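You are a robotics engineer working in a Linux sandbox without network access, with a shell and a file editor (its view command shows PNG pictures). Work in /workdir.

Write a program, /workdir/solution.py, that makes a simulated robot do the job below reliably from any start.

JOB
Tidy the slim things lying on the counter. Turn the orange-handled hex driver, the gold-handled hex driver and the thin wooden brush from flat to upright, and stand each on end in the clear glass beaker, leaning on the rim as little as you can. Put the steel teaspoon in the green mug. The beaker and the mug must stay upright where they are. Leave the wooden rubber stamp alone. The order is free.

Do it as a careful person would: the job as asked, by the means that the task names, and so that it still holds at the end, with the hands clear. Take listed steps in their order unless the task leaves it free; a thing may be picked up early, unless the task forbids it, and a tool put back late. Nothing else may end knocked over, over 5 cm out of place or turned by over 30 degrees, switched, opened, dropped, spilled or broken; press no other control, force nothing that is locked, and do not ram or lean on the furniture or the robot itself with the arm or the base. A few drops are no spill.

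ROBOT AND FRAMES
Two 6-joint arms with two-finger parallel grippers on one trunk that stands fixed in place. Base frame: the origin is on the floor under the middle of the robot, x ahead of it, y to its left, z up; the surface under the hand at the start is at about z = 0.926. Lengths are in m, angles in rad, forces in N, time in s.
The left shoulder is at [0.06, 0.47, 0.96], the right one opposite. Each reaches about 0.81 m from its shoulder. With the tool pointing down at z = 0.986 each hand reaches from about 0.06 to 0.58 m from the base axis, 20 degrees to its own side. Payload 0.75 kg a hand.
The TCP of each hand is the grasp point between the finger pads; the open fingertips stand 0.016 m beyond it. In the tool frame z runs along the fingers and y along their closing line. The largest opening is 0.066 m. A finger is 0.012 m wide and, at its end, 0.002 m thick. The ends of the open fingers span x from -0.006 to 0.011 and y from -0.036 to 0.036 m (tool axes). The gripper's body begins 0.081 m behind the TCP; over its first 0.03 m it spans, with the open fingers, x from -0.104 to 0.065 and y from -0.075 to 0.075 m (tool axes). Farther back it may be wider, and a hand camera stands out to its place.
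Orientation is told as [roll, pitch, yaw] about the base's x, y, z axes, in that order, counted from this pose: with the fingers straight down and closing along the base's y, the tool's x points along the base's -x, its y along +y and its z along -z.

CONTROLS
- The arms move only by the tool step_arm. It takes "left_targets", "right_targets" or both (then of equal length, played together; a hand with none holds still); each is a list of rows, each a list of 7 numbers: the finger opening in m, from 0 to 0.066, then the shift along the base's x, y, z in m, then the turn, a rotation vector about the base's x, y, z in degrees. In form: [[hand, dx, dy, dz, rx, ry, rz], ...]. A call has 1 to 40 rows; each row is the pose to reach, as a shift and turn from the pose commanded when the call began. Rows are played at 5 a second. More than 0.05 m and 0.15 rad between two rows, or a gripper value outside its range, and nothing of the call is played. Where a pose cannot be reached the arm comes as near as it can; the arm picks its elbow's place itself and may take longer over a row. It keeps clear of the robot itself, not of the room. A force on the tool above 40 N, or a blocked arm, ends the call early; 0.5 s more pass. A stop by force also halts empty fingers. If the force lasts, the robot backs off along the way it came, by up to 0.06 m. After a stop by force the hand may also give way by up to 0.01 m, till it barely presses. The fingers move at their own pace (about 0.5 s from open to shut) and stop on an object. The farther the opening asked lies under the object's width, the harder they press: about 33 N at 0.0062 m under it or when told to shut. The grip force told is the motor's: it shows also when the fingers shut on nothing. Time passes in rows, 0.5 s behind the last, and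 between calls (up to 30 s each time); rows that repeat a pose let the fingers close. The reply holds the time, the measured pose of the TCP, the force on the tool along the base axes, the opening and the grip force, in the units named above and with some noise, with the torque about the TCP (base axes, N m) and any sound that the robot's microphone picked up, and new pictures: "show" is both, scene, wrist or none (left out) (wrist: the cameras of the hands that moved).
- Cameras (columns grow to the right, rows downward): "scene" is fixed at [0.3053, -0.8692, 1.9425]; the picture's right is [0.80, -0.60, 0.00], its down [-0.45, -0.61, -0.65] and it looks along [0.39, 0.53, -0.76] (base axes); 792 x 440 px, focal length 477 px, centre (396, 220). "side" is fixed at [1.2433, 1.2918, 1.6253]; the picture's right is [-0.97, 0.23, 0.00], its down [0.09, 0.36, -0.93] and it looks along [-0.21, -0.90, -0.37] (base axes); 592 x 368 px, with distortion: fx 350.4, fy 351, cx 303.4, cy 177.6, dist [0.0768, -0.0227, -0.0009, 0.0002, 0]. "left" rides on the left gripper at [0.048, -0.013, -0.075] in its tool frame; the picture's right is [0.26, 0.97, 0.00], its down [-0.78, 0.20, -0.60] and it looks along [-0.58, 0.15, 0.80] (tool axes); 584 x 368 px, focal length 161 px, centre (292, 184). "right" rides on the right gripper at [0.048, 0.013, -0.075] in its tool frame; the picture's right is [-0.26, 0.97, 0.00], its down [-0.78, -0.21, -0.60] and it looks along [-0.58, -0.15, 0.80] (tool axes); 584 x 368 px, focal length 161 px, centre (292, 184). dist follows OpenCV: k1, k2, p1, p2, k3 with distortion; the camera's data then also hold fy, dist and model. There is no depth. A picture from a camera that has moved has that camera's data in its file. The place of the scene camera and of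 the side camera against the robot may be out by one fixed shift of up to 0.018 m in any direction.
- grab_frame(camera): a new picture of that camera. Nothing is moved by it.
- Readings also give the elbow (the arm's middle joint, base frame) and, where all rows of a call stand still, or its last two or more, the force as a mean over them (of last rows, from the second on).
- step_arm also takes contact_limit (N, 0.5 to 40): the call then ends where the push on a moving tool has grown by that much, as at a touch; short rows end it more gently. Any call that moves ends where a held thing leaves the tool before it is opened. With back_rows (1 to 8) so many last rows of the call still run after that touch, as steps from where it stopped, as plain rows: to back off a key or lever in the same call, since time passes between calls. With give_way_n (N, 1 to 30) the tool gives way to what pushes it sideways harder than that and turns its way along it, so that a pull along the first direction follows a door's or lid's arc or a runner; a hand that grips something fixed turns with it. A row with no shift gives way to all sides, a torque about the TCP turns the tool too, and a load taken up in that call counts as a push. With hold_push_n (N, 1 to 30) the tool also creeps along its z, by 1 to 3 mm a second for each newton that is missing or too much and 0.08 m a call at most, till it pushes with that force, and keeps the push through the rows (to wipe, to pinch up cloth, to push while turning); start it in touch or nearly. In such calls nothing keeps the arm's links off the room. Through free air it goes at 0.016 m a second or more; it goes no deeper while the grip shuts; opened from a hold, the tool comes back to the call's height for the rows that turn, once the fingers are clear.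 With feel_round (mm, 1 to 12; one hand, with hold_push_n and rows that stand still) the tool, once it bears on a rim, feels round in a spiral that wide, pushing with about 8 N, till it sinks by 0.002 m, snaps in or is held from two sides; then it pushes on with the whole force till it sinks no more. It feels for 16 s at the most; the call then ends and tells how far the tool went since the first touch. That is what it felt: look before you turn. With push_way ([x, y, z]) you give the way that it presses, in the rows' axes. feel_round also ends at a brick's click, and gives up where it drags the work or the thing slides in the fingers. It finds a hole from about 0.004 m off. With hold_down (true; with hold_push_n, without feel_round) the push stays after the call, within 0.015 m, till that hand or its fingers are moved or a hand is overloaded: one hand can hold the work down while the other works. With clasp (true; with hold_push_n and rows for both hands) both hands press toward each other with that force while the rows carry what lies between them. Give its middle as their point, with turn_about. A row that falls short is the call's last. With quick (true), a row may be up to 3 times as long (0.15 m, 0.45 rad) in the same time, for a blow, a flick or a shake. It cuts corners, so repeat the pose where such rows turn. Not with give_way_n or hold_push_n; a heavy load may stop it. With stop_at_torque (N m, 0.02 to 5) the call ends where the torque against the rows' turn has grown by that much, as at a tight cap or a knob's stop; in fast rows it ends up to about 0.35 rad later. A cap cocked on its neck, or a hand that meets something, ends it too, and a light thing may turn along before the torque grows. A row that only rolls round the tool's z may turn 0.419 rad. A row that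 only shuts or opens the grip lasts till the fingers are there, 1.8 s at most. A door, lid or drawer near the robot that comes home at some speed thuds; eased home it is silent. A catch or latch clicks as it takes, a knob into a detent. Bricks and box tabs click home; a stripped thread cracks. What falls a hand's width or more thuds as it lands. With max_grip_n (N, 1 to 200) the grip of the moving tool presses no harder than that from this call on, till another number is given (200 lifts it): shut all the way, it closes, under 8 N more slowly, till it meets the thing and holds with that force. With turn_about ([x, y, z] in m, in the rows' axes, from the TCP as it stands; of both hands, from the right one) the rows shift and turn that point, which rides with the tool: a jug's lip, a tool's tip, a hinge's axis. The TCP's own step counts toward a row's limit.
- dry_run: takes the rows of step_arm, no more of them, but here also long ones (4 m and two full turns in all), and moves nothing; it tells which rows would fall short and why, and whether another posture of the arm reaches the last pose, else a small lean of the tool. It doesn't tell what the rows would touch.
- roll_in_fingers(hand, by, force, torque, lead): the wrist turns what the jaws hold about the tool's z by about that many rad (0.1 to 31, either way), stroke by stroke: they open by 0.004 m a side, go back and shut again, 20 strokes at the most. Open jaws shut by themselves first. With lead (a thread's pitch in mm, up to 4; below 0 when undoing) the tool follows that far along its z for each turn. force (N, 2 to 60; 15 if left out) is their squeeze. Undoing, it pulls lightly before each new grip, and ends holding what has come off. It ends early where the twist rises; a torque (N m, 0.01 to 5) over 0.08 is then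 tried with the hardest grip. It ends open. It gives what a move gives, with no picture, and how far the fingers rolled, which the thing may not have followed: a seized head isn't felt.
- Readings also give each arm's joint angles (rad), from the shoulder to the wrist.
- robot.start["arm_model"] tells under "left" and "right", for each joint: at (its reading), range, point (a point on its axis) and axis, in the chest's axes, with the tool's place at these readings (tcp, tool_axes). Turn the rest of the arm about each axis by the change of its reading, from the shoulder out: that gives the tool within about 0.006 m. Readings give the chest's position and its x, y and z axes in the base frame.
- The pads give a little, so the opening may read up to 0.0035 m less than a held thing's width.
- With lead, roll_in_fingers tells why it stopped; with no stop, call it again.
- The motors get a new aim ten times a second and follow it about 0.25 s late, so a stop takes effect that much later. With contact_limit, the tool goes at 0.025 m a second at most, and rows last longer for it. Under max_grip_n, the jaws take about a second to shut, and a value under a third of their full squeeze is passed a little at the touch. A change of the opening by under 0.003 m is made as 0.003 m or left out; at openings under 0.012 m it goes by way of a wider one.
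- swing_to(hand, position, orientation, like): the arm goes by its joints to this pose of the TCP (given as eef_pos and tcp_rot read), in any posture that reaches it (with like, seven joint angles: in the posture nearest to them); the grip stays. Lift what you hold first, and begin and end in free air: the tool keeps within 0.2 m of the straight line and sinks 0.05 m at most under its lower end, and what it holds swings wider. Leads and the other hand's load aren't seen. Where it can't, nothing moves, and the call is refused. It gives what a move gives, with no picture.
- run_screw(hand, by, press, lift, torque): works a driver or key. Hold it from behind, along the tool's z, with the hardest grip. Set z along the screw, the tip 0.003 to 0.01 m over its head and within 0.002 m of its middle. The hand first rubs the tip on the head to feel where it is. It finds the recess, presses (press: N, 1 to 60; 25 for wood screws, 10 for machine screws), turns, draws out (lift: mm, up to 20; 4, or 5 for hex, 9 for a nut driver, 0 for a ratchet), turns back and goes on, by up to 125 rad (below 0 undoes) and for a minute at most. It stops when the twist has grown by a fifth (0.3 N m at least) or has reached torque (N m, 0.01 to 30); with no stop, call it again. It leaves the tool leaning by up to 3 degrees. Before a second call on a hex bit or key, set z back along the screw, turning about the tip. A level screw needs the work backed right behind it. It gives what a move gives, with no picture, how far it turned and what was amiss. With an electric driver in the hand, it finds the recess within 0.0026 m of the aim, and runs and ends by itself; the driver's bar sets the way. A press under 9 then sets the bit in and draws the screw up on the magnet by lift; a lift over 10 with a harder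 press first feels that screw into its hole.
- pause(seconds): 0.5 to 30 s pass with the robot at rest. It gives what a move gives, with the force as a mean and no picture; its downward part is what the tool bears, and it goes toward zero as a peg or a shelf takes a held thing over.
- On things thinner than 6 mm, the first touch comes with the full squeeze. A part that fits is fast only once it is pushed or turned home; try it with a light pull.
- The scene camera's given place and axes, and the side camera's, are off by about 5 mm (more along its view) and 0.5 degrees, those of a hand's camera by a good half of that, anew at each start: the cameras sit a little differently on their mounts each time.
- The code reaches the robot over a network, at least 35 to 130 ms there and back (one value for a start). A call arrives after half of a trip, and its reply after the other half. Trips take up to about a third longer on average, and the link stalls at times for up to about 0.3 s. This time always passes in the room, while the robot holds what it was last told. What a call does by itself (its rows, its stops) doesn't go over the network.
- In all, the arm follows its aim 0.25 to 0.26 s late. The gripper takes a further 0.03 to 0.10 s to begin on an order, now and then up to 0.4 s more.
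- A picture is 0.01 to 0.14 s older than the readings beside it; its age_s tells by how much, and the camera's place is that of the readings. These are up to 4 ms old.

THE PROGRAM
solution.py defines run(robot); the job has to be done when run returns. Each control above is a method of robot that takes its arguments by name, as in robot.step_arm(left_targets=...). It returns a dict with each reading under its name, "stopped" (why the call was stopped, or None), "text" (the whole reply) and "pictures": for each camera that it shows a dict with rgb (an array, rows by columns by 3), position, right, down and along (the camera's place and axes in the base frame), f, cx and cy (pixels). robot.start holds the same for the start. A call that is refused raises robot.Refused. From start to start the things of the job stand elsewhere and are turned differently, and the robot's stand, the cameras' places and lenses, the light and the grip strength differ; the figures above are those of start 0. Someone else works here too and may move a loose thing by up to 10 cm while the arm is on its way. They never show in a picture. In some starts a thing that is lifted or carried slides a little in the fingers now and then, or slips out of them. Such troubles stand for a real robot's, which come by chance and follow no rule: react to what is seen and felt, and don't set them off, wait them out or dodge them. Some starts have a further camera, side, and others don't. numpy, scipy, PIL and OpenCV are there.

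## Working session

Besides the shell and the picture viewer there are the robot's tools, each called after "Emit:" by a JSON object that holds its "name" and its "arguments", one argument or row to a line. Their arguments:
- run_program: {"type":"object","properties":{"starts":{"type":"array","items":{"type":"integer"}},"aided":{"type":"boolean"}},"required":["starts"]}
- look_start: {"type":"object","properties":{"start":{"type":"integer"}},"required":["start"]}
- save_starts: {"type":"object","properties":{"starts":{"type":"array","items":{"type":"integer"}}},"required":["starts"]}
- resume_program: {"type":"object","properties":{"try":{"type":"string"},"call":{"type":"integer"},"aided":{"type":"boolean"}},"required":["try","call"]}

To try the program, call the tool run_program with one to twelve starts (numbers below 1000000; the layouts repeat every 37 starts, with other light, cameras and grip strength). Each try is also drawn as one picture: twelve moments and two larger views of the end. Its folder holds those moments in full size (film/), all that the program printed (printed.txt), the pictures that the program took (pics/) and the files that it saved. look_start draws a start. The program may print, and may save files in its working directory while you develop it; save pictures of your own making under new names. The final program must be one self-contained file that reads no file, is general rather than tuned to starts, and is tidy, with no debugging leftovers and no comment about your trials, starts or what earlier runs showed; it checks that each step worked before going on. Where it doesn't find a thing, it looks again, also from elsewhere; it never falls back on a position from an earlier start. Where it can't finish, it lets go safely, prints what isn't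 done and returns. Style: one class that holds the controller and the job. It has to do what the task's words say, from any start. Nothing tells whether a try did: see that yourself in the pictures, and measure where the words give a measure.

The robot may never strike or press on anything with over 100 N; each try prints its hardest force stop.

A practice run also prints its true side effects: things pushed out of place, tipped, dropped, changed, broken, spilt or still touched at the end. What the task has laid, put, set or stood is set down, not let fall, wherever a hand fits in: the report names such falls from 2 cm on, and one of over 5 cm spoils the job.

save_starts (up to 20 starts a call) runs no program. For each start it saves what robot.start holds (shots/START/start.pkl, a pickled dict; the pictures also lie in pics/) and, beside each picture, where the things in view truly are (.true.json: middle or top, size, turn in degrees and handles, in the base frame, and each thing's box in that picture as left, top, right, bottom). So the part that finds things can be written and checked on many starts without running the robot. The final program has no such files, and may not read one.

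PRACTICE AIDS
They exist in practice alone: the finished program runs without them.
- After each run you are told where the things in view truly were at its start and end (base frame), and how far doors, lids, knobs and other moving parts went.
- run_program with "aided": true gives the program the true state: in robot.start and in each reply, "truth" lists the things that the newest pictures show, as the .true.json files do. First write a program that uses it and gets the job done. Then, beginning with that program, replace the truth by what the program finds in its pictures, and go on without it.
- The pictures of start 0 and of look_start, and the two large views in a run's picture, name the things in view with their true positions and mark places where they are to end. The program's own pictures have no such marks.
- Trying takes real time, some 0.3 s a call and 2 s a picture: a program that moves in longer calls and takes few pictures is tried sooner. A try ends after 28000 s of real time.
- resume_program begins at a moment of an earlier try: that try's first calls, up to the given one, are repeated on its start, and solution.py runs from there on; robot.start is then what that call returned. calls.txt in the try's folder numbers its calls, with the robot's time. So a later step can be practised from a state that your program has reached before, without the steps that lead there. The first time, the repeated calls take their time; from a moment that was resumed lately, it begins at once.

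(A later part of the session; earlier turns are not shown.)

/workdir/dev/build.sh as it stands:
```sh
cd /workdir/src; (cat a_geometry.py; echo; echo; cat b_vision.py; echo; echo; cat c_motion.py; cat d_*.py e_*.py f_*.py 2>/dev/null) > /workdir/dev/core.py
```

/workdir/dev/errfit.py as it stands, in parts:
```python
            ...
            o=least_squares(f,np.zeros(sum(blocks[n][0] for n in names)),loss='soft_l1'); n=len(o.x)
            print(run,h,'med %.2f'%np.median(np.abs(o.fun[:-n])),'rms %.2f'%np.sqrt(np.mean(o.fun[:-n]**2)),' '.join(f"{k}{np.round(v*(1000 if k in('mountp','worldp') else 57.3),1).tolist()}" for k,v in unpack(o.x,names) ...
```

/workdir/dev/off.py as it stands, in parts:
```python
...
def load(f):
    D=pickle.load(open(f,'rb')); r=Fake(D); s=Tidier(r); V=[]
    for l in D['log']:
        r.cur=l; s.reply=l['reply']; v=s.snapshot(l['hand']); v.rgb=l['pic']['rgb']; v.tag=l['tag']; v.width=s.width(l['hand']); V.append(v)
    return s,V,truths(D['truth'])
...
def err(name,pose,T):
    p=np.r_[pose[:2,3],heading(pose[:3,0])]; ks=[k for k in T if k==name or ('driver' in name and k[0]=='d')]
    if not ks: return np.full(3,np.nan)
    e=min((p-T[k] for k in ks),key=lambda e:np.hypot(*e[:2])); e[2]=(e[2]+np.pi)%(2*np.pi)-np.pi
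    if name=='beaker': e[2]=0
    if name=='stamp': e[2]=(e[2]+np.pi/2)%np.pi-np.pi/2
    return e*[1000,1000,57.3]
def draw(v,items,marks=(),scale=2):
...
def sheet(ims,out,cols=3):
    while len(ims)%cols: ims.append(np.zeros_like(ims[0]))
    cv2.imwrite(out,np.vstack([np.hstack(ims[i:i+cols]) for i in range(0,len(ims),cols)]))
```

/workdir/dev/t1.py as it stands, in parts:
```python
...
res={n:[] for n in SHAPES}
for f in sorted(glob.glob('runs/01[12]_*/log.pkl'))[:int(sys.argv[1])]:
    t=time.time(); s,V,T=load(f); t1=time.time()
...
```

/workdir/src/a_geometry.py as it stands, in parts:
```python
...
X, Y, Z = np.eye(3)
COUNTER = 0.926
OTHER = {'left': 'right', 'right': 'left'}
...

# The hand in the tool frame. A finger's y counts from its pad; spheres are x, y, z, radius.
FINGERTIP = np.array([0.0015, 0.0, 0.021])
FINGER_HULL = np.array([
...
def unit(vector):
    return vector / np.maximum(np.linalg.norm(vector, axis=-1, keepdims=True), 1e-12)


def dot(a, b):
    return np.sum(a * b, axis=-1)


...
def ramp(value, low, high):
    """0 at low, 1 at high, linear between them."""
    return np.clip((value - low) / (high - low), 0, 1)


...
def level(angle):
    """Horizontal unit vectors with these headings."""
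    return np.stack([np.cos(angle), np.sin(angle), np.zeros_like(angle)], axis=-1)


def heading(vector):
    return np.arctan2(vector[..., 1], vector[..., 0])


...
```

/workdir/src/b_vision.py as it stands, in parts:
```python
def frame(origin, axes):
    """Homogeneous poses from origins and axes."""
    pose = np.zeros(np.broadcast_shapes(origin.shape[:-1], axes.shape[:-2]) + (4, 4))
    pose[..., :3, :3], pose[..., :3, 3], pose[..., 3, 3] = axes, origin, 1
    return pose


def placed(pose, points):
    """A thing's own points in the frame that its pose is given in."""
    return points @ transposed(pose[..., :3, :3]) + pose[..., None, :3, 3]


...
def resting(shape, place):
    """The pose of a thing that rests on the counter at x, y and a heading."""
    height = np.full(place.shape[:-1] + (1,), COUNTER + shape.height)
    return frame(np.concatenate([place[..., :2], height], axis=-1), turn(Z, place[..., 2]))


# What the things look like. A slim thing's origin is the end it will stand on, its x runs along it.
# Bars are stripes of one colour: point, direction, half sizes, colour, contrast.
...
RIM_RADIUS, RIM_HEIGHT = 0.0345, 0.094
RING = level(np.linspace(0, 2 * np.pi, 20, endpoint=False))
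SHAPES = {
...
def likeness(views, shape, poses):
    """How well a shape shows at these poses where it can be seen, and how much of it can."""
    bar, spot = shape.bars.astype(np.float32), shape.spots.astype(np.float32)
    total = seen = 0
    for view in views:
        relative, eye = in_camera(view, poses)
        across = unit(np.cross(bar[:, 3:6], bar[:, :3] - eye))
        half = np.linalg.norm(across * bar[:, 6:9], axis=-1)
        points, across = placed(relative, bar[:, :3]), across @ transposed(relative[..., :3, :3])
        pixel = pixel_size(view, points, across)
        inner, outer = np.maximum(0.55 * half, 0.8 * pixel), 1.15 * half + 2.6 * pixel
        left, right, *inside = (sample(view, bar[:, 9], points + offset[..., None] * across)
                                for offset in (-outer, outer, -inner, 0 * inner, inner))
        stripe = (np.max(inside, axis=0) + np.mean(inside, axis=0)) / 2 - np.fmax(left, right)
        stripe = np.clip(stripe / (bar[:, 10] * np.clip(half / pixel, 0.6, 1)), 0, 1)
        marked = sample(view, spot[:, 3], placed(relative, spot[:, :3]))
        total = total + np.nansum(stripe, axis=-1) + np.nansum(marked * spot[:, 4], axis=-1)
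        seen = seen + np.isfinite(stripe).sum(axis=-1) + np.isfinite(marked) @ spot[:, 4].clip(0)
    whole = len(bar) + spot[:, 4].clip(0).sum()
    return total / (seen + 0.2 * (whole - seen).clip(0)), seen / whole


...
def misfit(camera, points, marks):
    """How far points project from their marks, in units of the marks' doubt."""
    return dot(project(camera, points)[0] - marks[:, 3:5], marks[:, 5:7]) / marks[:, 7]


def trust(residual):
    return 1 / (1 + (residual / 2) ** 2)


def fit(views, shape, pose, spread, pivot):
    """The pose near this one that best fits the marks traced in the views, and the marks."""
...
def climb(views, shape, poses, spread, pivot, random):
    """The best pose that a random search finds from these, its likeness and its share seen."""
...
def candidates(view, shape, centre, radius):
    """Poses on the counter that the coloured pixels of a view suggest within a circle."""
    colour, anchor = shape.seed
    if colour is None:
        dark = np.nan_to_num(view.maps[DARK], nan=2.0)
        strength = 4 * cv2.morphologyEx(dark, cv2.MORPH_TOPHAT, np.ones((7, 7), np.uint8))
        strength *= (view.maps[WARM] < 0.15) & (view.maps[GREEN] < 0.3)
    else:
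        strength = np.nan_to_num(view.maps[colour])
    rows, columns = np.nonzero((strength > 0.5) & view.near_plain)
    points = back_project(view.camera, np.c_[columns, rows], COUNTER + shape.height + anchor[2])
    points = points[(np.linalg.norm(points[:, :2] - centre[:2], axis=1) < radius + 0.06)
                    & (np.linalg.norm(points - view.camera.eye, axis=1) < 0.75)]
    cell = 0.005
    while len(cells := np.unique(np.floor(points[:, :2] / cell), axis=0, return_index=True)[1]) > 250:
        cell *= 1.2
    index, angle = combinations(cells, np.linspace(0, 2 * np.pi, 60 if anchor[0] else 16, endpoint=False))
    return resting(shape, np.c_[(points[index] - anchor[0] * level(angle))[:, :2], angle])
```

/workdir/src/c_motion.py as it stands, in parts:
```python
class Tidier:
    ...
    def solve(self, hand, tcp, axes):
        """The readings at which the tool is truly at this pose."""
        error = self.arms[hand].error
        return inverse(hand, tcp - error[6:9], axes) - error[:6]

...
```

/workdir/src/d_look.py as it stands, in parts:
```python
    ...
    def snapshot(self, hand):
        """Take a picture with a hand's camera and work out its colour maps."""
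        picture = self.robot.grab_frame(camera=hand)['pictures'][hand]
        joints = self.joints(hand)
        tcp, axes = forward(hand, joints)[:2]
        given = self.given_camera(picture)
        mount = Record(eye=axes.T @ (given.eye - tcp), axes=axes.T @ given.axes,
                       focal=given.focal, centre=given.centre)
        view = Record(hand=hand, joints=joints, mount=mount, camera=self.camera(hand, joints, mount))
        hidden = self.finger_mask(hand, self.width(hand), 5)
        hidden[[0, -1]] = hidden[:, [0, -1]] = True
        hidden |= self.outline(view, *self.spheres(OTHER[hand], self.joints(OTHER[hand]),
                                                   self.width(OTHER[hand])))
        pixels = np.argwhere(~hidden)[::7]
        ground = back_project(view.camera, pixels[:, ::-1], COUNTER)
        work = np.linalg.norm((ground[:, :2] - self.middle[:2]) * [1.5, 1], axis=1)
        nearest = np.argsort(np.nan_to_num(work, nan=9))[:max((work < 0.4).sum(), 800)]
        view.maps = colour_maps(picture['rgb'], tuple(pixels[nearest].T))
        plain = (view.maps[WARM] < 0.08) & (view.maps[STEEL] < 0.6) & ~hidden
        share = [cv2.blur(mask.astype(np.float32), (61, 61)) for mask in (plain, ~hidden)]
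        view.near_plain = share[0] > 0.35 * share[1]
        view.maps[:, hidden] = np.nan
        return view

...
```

View /workdir/dev/a.png

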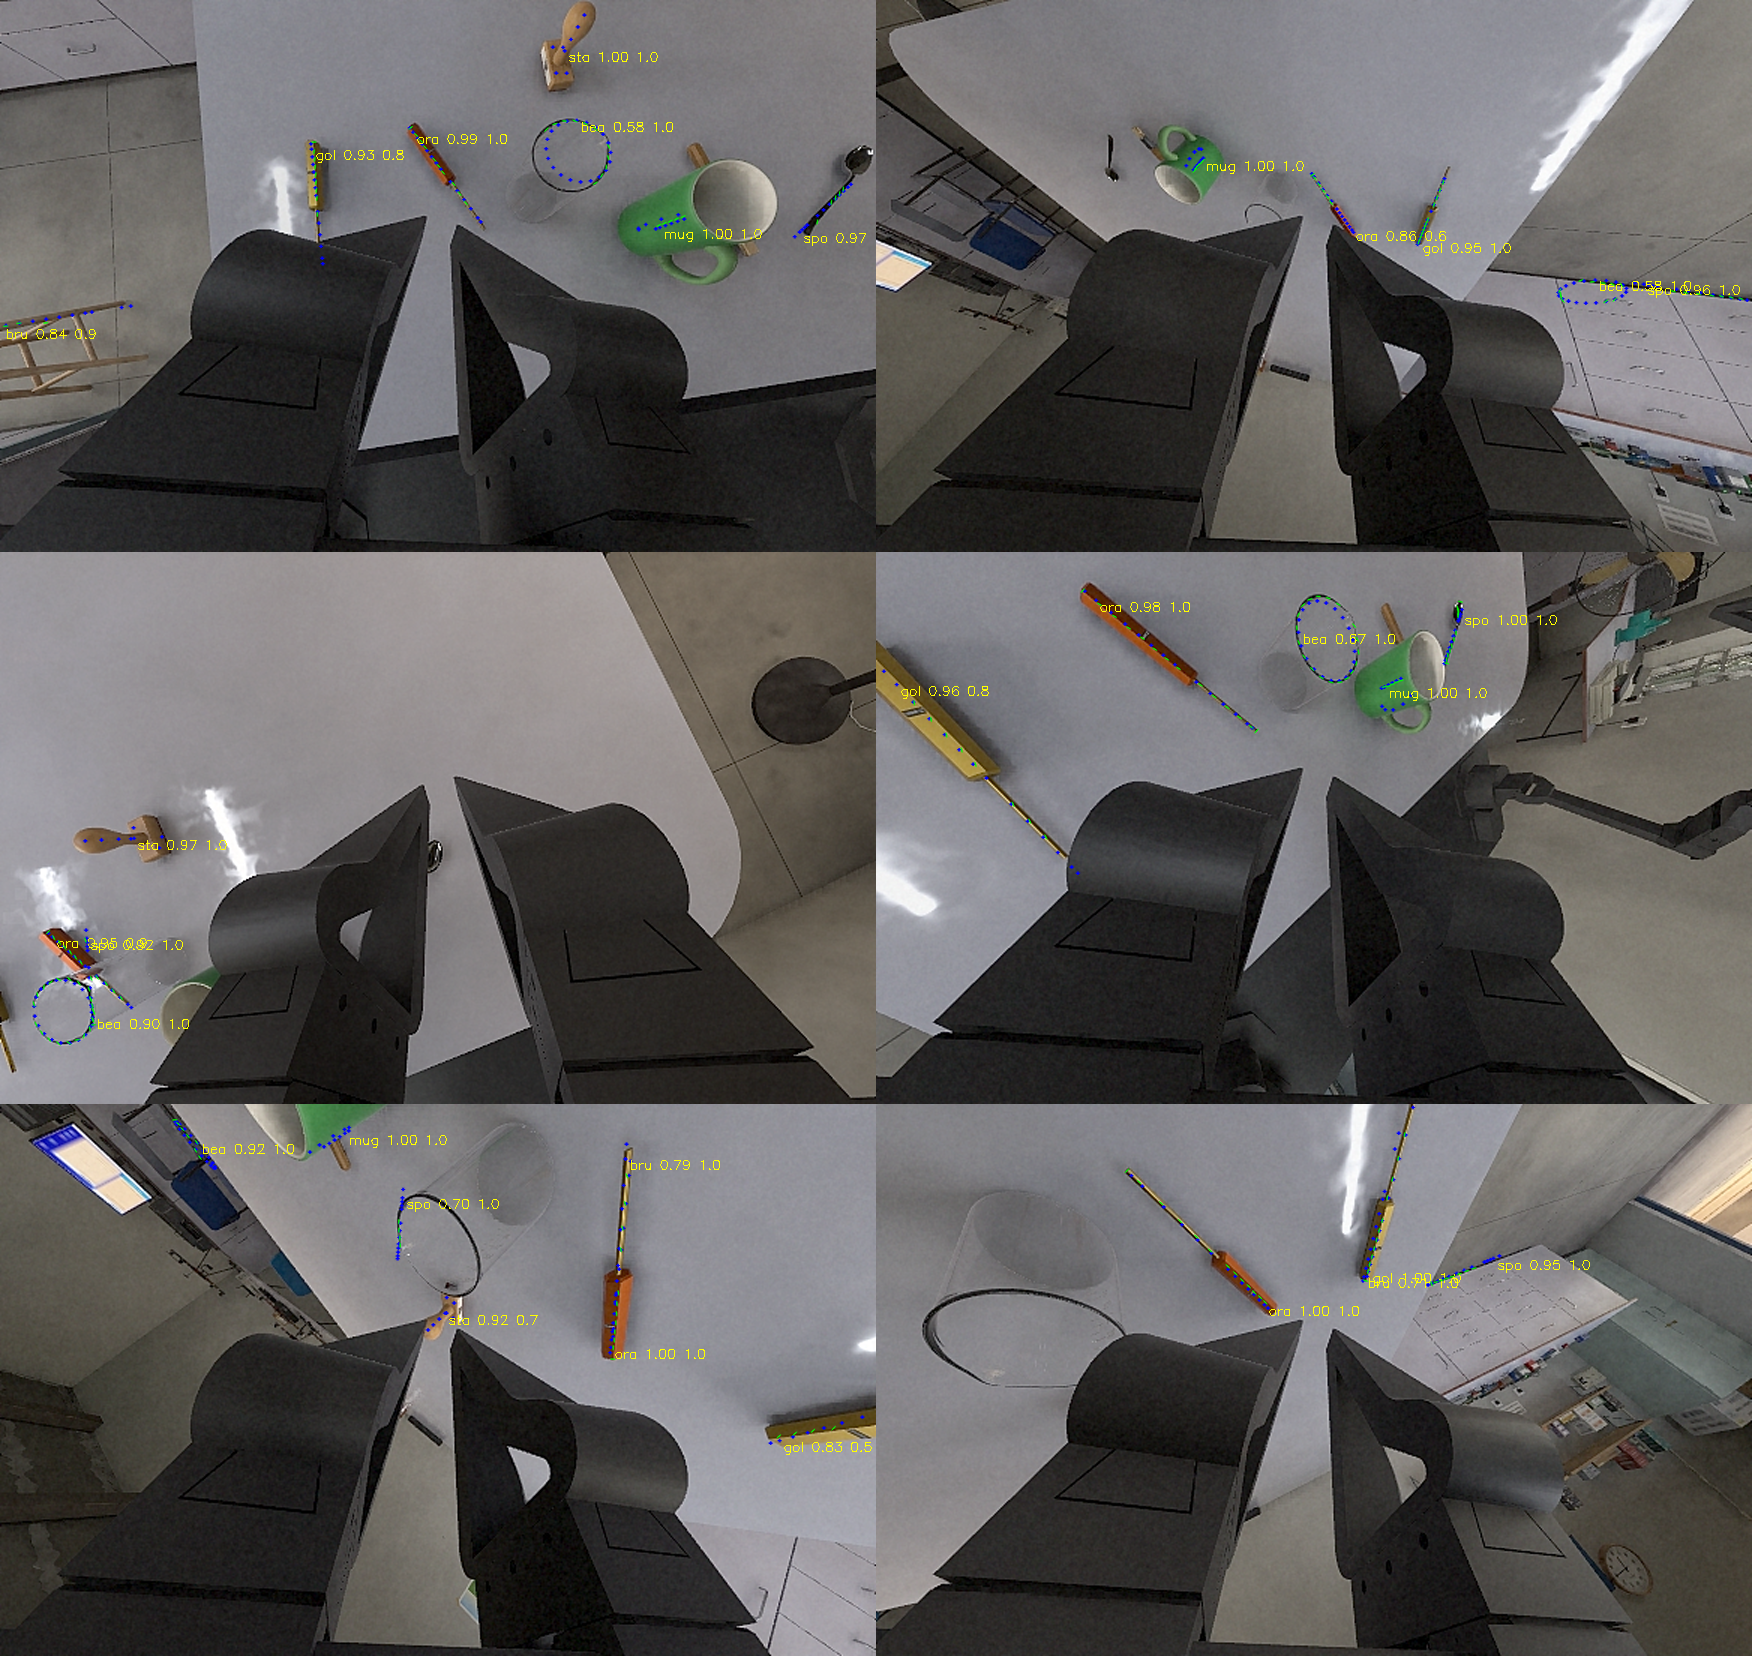

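```bash
cd /workdir/src && python3 - <<'E'
import re
p='b_vision.py'; t=open(p).read()
t=t.replace("""        stripe = (np.max(inside, axis=0) + np.mean(inside, axis=0)) / 2 - np.fmax(left, right)
""","""        wide = ramp(half / pixel, 0.5, 2.5)
        stripe = (wide * np.mean(inside, axis=0) + (1 - wide) * np.max(inside, axis=0)
                  - np.fmax(left, right))
""")
t=t.replace("""    points = points[(np.linalg.norm(points[:, :2] - centre[:2], axis=1) < radius + 0.06)
                    & (np.linalg.norm(points - view.camera.eye, axis=1) < 0.75)]
""","""    rays = points - view.camera.eye
    points = points[(np.linalg.norm(points[:, :2] - centre[:2], axis=1) < radius + 0.06)
                    & (np.linalg.norm(rays, axis=1) < 0.7) & (unit(rays)[:, 2] < -0.22)]
""")
open(p,'w').write(t)
E
cat >> d_look.py <<'E'

    def match(self, thing, views, tolerance):
        """Mark a thing in those views that agree, within an angle, on where it is."""
        shape, finds = thing.shape, []
        centre, radius = (self.middle, 0.8) if thing.pose is None else (middle(thing), 0.6 * tolerance)
        for view in views:
            view.marks.pop(thing.name, None)
            poses = candidates(view, shape, centre, radius)
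            if len(poses):
                loose = np.array([0.004, 0.004, 0.03 * tolerance, 0, 0.3 * tolerance, 0.05])
                pose, like, seen = climb([view], shape, poses, loose, shape.length / 2, self.random)
                if like > 0.55 and seen > 0.45:
                    finds.append((view, pose, like * seen))
        if not finds:
            return
        poses = np.array([pose for _, pose, _ in finds])
        eyes = np.array([view.camera.eye for view, _, _ in finds])
        anchor = shape.length / 2 * X + shape.seed[1][2] * Z
        rays = unit(placed(poses, anchor[None])[:, 0] - eyes)
        points = eyes + rays * ((COUNTER + shape.height + anchor[2] - eyes[:, 2]) / rays[:, 2])[:, None]
        agree = dot(unit(points[:, None] - eyes), rays) > np.cos(tolerance)
        if shape.length:
            agree &= poses[:, :3, 0] @ poses[:, :3, 0].T > np.cos(0.1 + 2.5 * tolerance)
        best = np.argmax(agree @ [weight for _, _, weight in finds])
        if agree[best].sum() < 2:
            return
        for (view, pose, _), agrees in zip(finds, agree[best]):
            if agrees:
                spread = [0.01, 0.01, 0.1 * tolerance, 0.3 * tolerance, tolerance, 0.1]
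                view.marks[thing.name] = fit([view], shape, pose, spread, shape.length / 2)[1][0]
        angle = heading(poses[best, :3, 0])
        thing.pose = resting(shape, np.r_[(points[best] - anchor[0] * level(angle))[:2], angle])

    def adjust(self, views):
        """Fit both arms' errors and the places of the marked things to all marks at once."""
        things = [thing for thing in self.things.values() if any(thing.name in v.marks for v in views)]
        places = np.array([[*thing.pose[:2, 3], heading(thing.pose[:3, 0])] for thing in things])
        first_slack = 30 + places.size
        doubt = np.r_[ARM_DOUBT, ARM_DOUBT, np.ones(places.size), np.tile(SLACK_DOUBT, len(views))]
        expected = np.r_[np.zeros(30), places.ravel(), np.zeros(6 * len(views))]
        values = np.r_[self.arms['left'].error, self.arms['right'].error, expected[30:]]
        steps = 1e-5 * np.eye(19, 18, -1)
        for scale in (30, 15, 8, 4, 2, 1, 1, 1, 1):
            normal, gradient = np.diag(doubt ** -2.0), (values - expected) / doubt ** 2
            for number, view in enumerate(views):
                arm = 15 * (view.hand == 'right') + np.arange(15)
                slack = first_slack + 6 * number + np.arange(6)
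                camera = self.camera(view.hand, view.joints + values[slack], view.mount,
                                     values[arm] + steps[:, None, :15])
                for index, thing in enumerate(things):
                    marks = view.marks.get(thing.name, np.zeros((0, 8)))
                    place = 30 + 3 * index + np.arange(3)
                    poses = resting(thing.shape, values[place] + steps[:, 15:])
                    residual = misfit(camera, placed(poses, marks[:, :3]), marks)
                    slope = (residual[1:] - residual[0]) / 1e-5
                    slope, columns = np.r_[slope, slope[:6]], np.r_[arm, place, slack]
                    weighted = 0.5 * slope * trust(residual[0] / scale)
                    normal[np.ix_(columns, columns)] += weighted @ slope.T
                    gradient[columns] += weighted @ residual[0]
            values -= np.linalg.solve(normal, gradient)
        self.arms['left'].error, self.arms['right'].error = values[:15], values[15:30]
        for thing, place in zip(things, values[30:first_slack].reshape(-1, 3)):
            thing.pose = resting(thing.shape, place)
        for view, slack in zip(views, values[first_slack:].reshape(-1, 6)):
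            view.camera = self.camera(view.hand, view.joints + slack, view.mount)
            view.slack = slack
        self.cov = np.linalg.inv(normal)

    def calibrate(self, views, tolerances):
        for tolerance in tolerances:
            for name in RODS + ('beaker',) * (tolerance < 0.1):
                self.match(self.things[name], views, tolerance)
            self.adjust(views)

    def find(self, thing, views, centre, radius):
        """The likeliest pose of a thing on the counter, its likeness and its share seen."""
        shape, poses = thing.shape, []
        for view in views:
            suggested = candidates(view, shape, centre, radius)
            if len(suggested):
                like, seen = likeness([view], shape, suggested)
                poses.extend(suggested[np.argsort(-like * seen ** 0.5)[:400 // len(views)]])
        if not poses:
            return None, 0, 0
        spread = np.array([0.004, 0.004, 0, 0, 0, 0.05 if shape.length else 0.3])
        pose, like, seen = climb(views, shape, np.array(poses), spread, shape.length / 2, self.random)
        if len(shape.bars):
            pose = fit(views, shape, pose, spread * [1, 1, 0, 0, 0, shape.length > 0],
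                       shape.length / 2)[0]
        return pose, like, seen
E
python3 - <<'E'
p='/workdir/src/d_look.py'; t=open(p).read()
t=t.replace("view = Record(hand=hand, joints=joints, mount=mount, camera=self.camera(hand, joints, mount))","view = Record(hand=hand, joints=joints, mount=mount, marks={},\n                      camera=self.camera(hand, joints, mount))")
open(p,'w').write(t)
p='/workdir/src/b_vision.py'; t=open(p).read()
t=t.replace('''# What the things look like.''','''def middle(thing):
    return placed(thing.pose, thing.shape.length / 2 * X[None])[0]


# What the things look like.''')
t=t.replace("RING = level(","RODS = ('orange driver', 'gold driver', 'brush')\nRING = level(")
open(p,'w').write(t)
p='/workdir/src/a_geometry.py'; t=open(p).read()
t=t.replace('''
# The hand in the tool frame.''','''
# How far an arm may be from its readings: for a whole run, and from one posture to the next.
ARM_DOUBT = np.r_[np.radians([0.8, 1.2, 1.2, 1.5, 3, 3]), [0.009] * 3, [0.003] * 3, [0.007] * 3]
SLACK_DOUBT = np.radians([0.1, 0.15, 0.15, 0.2, 0.2, 0.2])

# The hand in the tool frame.''')
open(p,'w').write(t)
E
sh ../dev/build.sh
cat > ../dev/t3.py <<'E'
from off import *
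np.set_printoptions(suppress=True,linewidth=200)
for f in sorted(glob.glob('runs/01[12]_*/log.pkl')):
    if len(sys.argv)>1 and f.split('start')[1][:-8] not in sys.argv[1:]: continue
    t=time.time(); s,V,T=load(f); W=[v for v in V if v.tag!='wide']
    s.calibrate(W[:6],[0.17]); s.calibrate(W,[0.17,0.06,0.025]); out=[]
    for n,th in s.things.items():
        p,l,se=s.find(th,W,s.middle,0.8); th.pose=p; out.append(f"{n[:3]} {l:.2f} {err(n,p,T).round(0).astype(int).tolist() if n in T or 'dri' in n else p[:2,3].round(2)}")
    r=np.concatenate([misfit(v.camera,placed(s.things[n].pose,m[:,:3]),m) for v in W for n,m in v.marks.items()])
    print(f[14:-8],'%.0fs'%(time.time()-t),'med %.2f'%np.median(abs(r)),''.join(str(len(v.marks)) for v in W),' '.join(out))
    for h in OTHER: e=s.arms[h].error; print('    ',h[0],np.degrees(e[:6]).round(1),(e[6:12]*1e3).round(1),np.degrees(e[12:]).round(1),flush=True)
    pickle.dump(({h:s.arms[h].error for h in OTHER},{n:t.pose for n,t in s.things.items()},[v.camera for v in V],[getattr(v,'slack',None) for v in V]),open(f[:-7]+'cal.pkl','wb'))
E
cd /workdir; OMP_NUM_THREADS=1 python3 dev/t3.py 2>&1 | tail -50
```

```text
0 17s med 1.26 32423323233444 ora 0.87 [-7, 1, 0] gol 0.88 [-11, 0, 0] bru 0.72 [-4, 1, 0] spo 0.73 [-3, 1, 1] bea 0.83 [-6, 5, 0] mug 0.79 [-4, 2, -7] sta 0.96 [0, 2, 2]
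     l [ 0.1  0.1 -0.1 -0.   3.9  2.4] [ 7.   1.6 -1.8 -1.7  2.  -1.4] [0.3 0.3 0. ]
     r [ 0.9  0.1  0.2 -1.3 -1.2  0.9] [-7.  -1.6  1.7  1.7 -2.  -1.7] [-0.1  0.   0.1]
22 14s med 1.32 33211142441411 ora 0.78 [3, 4, 0] gol 0.85 [11, -6, -1] bru 0.92 [6, -8, 0] spo 0.73 [98, -69, -167] bea 0.54 [11, -9, 0] mug 0.85 [7, -4, 107] sta 0.88 [3, -7, -5]
     l [-0.9  1.7 -0.7  3.9 -0.9  2.8] [-3.3 -6.  13.6 -2.2 -2.5 -1.5] [-0.5  0.5  0.1]
     r [ 0.5  0.9 -0.4 -2.8 -0.2 -0.7] [ 3.3  6.   5.  -0.5  1.   2.4] [-0.5 -0.3 -0. ]
8 13s med 2.22 32201422023112 ora 0.57 [0, 6, 0] gol 0.71 [-4, 7, 0] bru 0.88 [9, 2, 2] spo 0.60 [-87, 113, -74] bea 0.42 [-308, 440, 0] mug 0.84 [8, 6, -168] sta 0.73 [-3, 1, -6]
     l [-0.3  0.5 -2.2 -0.9  2.  -1.4] [  3.1   7.8 -17.8  -0.8   1.8   3.3] [ 0.2 -0.3 -0. ]
     r [ 0.7 -2.4  1.2  1.  -1.7 -1.7] [-3.1 -7.8 -0.7 -1.9  9.2 -1.5] [-0.6 -1.2 -0.2]
1 15s med 1.46 13301433334311 ora 0.79 [1, -7, -1] gol 0.78 [-1, -6, -1] bru 0.58 [-10, -10, 0] spo 0.51 [24, 586, 42] bea 0.54 [3, -9, 0] mug 0.69 [-9, -9, 110] sta 0.88 [4, -18, -6]
     l [-0.5 -0.2  0.4 -1.8 -1.6 -0.2] [-1.8  4.9  3.8  0.6 -3.9 -4.2] [-0.3 -0.4  0.1]
     r [ 0.3 -0.1  0.  -1.2 -0.5  3.4] [ 1.8 -4.9 -2.7  0.9  1.9  1. ] [-0.1 -0.3  0. ]
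10 13s med 1.50 32411432343422 ora 0.62 [8, -1, 0] gol 0.60 [5, -7, 1] bru 0.76 [12, -4, -1] spo 0.67 [132, 105, 78] bea 0.43 [8, 1, 0] mug 0.80 [-3, 13, -12] sta 0.80 [9, -2, -2]
     l [ 1.1 -0.2 -0.9 -0.2  1.1 -3.4] [  1.1 -11.9  -7.3   0.7  -1.4  -3. ] [-0.3  0.1 -0. ]
     r [-0.9 -0.7  1.   0.5  1.   0.7] [-1.2 11.9 23.5  3.4 -2.8 -0.7] [-0.7 -0.1  0.1]
11 14s med 1.05 14101032321441 ora 0.64 [-10, -1, 1] gol 0.66 [-8, 0, 0] bru 0.62 [-4, 3, 1] spo 0.64 [-2, -12, -3] bea 0.59 [-12, -2, 0] mug 0.76 [-14, 5, 12] sta 0.74 [-14, 1, -4]
     l [ 0.2  0.1 -0.3  0.6  3.5 -1.7] [-1.4  1.3  0.2  0.3  1.6  1.3] [ 0.5 -0.1 -0.1]
     r [-0.3 -0.7  0.3  1.   2.6  0.3] [ 1.4 -1.3  4.3  1.   0.8 -0.9] [ 0.1 -0.1 -0. ]
14 15s med 1.20 13100333420323 ora 0.82 [4, -3, 0] gol 0.88 [3, -4, -1] bru 0.65 [4, -4, -1] spo 0.54 [1, -5, 1] bea 0.77 [2, 1, 0] mug 0.76 [4, -2, 25] sta 0.97 [2, -5, 1]
     l [-0.1 -0.2  0.7  0.5 -3.  -0.5] [-5.5  0.3  2.8  1.  -2.1  1. ] [-0.  -0.4  0. ]
     r [-0.6  0.2 -0.8  0.8  2.9  1.8] [ 5.5 -0.3 -2.2 -0.1 -2.2  2. ] [-0.   0.2  0.1]
18 15s med 0.83 03003124434433 ora 0.87 [-6, 2, 1] gol 0.91 [-5, 3, 1] bru 0.98 [-3, -4, 1] spo 0.75 [-9, -6, -2] bea 0.65 [-5, 6, 0] mug 0.90 [-5, 4, -1] sta 0.88 [-9, 1, -4]
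     l [-0.2  0.3 -1.1 -0.4  0.4  0.9] [-3.6  3.9 -6.2  3.9 -1.8 -7.7] [ 0.2 -0.2  0. ]
     r [-0.3 -1.2  1.1  2.3  0.2 -0.4] [ 3.7 -3.9 -2.7 -1.6 -0.9 -2.9] [ 0.   0.2 -0. ]
20 13s med 1.36 42310243332304 ora 0.70 [-2, -12, 0] gol 0.76 [-1, -10, 1] bru 0.92 [-8, 4, 0] spo 0.65 [-11, 7, -5] bea 0.40 [7, -9, 0] mug 0.88 [-5, -3, 12] sta 0.96 [-13, -8, 0]
     l [ 0.8  1.5 -1.  -3.6 -0.5  3.6] [-0.2 -2.   9.1 -6.3 -2.   3.7] [-0.1  0.4  0.1]
     r [-0.8 -1.   0.3  0.5  1.1 -0.8] [  0.2   2.  -14.5   6.   -2.3  -0.7] [0.5 0.4 0. ]
26 15s med 1.32 41340344420344 ora 0.88 [-6, 7, 1] gol 0.76 [-5, 2, 1] bru 0.84 [-3, 3, 1] spo 0.67 [-3, 6, -2] bea 0.59 [-6, 2, 0] mug 0.92 [-4, 7, 1] sta 0.93 [-9, 3, -5]
     l [ 0.1  0.6  0.9 -1.3 -1.1 -3.8] [-5.5  6.7 18.   3.8  6.2 -1.4] [ 0.6 -0.1 -0.2]
     r [-0.8 -0.5 -0.1  4.7  1.7 -2.8] [  5.5  -6.7 -10.8  -4.4   1.8   2.5] [ 0.2  0.3 -0.1]
28 14s med 1.52 42022023333233 ora 0.58 [-8, -33, -2] gol 0.87 [-1, -25, -3] bru 0.81 [-13, -20, -4] spo 0.57 [-25, -31, -5] bea 0.43 [107, -425, 0] mug 0.87 [-19, -37, -159] sta 0.77 [-5, -38, -2]
     l [-1.  -0.2 -0.6 -2.6  0.9  1.8] [ 2.7 -5.4  1.8  0.7 -1.2 -1.9] [0.  0.1 0. ]
     r [ 1.3 -1.8 -1.3 -6.4  5.5  4.2] [-2.7  5.4 -8.1 -9.5 -5.4  3.2] [-0.9  0.1  0.1]
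3 13s med 1.37 21101111232101 ora 0.62 [0, 3, -1] gol 0.80 [12, 7, -2] bru 0.59 [-4, -7, -2] spo 0.89 [-96, 795, -115] bea 0.35 [12, -651, 0] mug 0.74 [0, -8, -152] sta 0.55 [17, -3, 7]
     l [ 0.1 -0.9 -0.1 -2.4 -0.  -0.7] [ 4.6  9.8  4.8  0.4 -1.3  1.7] [-0.3 -0.2  0. ]
     r [ 0.5  1.7  1.1 -1.7 -1.1  1.8] [-4.6 -9.8 13.1  0.3  0.3  1.6] [-0.6 -0.   0. ]
31 17s med 0.65 21242233333444 ora 0.85 [12, -1, 0] gol 0.86 [10, 4, 1] bru 0.73 [11, 2, -1] spo 0.76 [-219, 1293, -144] bea 0.54 [7, 3, 0] mug 0.68 [12, -5, 44] sta 0.89 [16, -4, -1]
     l [-0.6 -0.  -1.3  3.2 -0.1  1.9] [ -3.9   3.5 -10.2   4.9  -2.5  -0.3] [-0.4 -0.   0.1]
     r [ 0.1 -0.4  0.6  0.7 -1.2 -2.2] [ 3.9 -3.5 -1.   0.6  2.2  0.1] [-0.1  0.3 -0.1]
33 16s med 1.15 10021020114334 ora 0.59 [-6, -2, -1] gol 0.71 [-6, -4, -1] bru 0.50 [-4, 6, 0] spo 0.57 [86, 691, -56] bea 0.51 [-6, -1, 0] mug 0.73 [-10, 7, -94] sta 0.83 [-16, -5, -1]
     l [-1.3  0.1  0.   2.4 -0.3  1.1] [ -5.8 -10.1   0.7  -5.1  -1.5   5. ] [ 0.2 -0.2  0.1]
     r [ 0.6 -0.7  1.8 -1.7  2.   0. ] [ 5.8 10.1 -1.6  2.5  2.5  2.6] [ 0.2  0.  -0. ]
5 13s med 0.88 42212113343343 ora 0.88 [-4, -4, -1] gol 0.78 [1, 5, 0] bru 1.00 [-9, -3, 0] spo 0.72 [-9, -6, -3] bea 0.67 [-5, 0, 0] mug 0.85 [-4, -2, -30] sta 0.76 [-5, -2, -1]
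     l [ 0.   0.3 -0.2 -0.8  1.1 -0.6] [ 0.4 -5.4  4.3  1.1  0.6  0. ] [ 0. -0. -0.]
     r [ 0.  -1.8  1.2 -1.7  1.6 -1.7] [-0.4  5.4 -6.6  3.4 -3.3 -0.4] [-0.3 -0.1  0. ]
```

```bash
cd /workdir; cat > dev/t4.py <<'E'
from off import *
np.set_printoptions(suppress=True,linewidth=200)
f=glob.glob(f'runs/01[12]_start{sys.argv[1]}/log.pkl')[0]
s,V,T=load(f); W=[v for v in V if v.tag!='wide']
s.calibrate(W[:6],[0.17]); s.calibrate(W,[0.17,0.06,0.025]); ims=[]
for i,v in enumerate(W):
    print(i,np.degrees(v.slack).round(1),' '.join(f"{n[:3]} {len(m)} {np.median(abs(misfit(v.camera,placed(s.things[n].pose,m[:,:3]),m))):.1f}" for n,m in v.marks.items()))
for i in map(int,sys.argv[2:]):
    v=W[i]; ims.append(draw(v,[(n,s.things[n].pose,'') for n in s.things if s.things[n].pose is not None],v.marks.values(),3)[:620])
sheet(ims,'dev/a.png',1)
E
OMP_NUM_THREADS=1 python3 dev/t4.py 0 0 6 11
```

```text
0 [-0.   0.2  0.1  0.1 -0.1  0.2] ora 11 0.6 gol 9 0.3 bea 20 3.8
1 [-0. -0. -0. -0. -0. -0.] ora 6 0.3 gol 14 0.4
2 [-0.  -0.1 -0.  -0.1  0.1 -0.1] ora 10 0.3 gol 12 0.6 bru 11 0.2 bea 16 1.0
3 [-0.   0.  -0.   0.1  0.1  0.1] ora 11 0.5 bea 19 38.5
4 [ 0.   0.   0.  -0.1 -0.  -0.1] ora 9 0.6 bru 12 0.4 bea 19 14.0
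5 [ 0.  -0.  -0.1  0.  -0.1 -0. ] ora 11 0.5 bru 12 0.4 bea 15 5.6
6 [-0.  -0.   0.  -0.   0.1  0. ] ora 14 0.4 bea 20 96.9
7 [ 0.1 -0.1  0.   0.1  0.1 -0. ] ora 14 0.3 gol 12 0.5 bea 16 38.5
8 [-0.  -0.1 -0.  -0.   0.   0.1] ora 14 0.2 bea 18 114.1
9 [ 0.   0.1 -0.  -0.1 -0.1 -0. ] ora 12 0.2 gol 12 0.5 bea 13 7.9
10 [-0.1  0.   0.  -0.1  0.  -0. ] ora 14 0.6 gol 9 0.3 bea 13 7.4
11 [ 0.  -0.  -0.  -0.  -0.1 -0.1] ora 13 0.6 gol 14 0.3 bru 10 0.8 bea 18 75.6
12 [ 0.   0.1 -0.  -0.1 -0.  -0. ] ora 8 0.8 gol 5 0.6 bru 11 0.3 bea 15 69.5
13 [ 0.1 -0.1  0.   0.1  0.1  0.1] ora 10 1.2 gol 4 1.8 bru 10 0.4 bea 12 0.8
```

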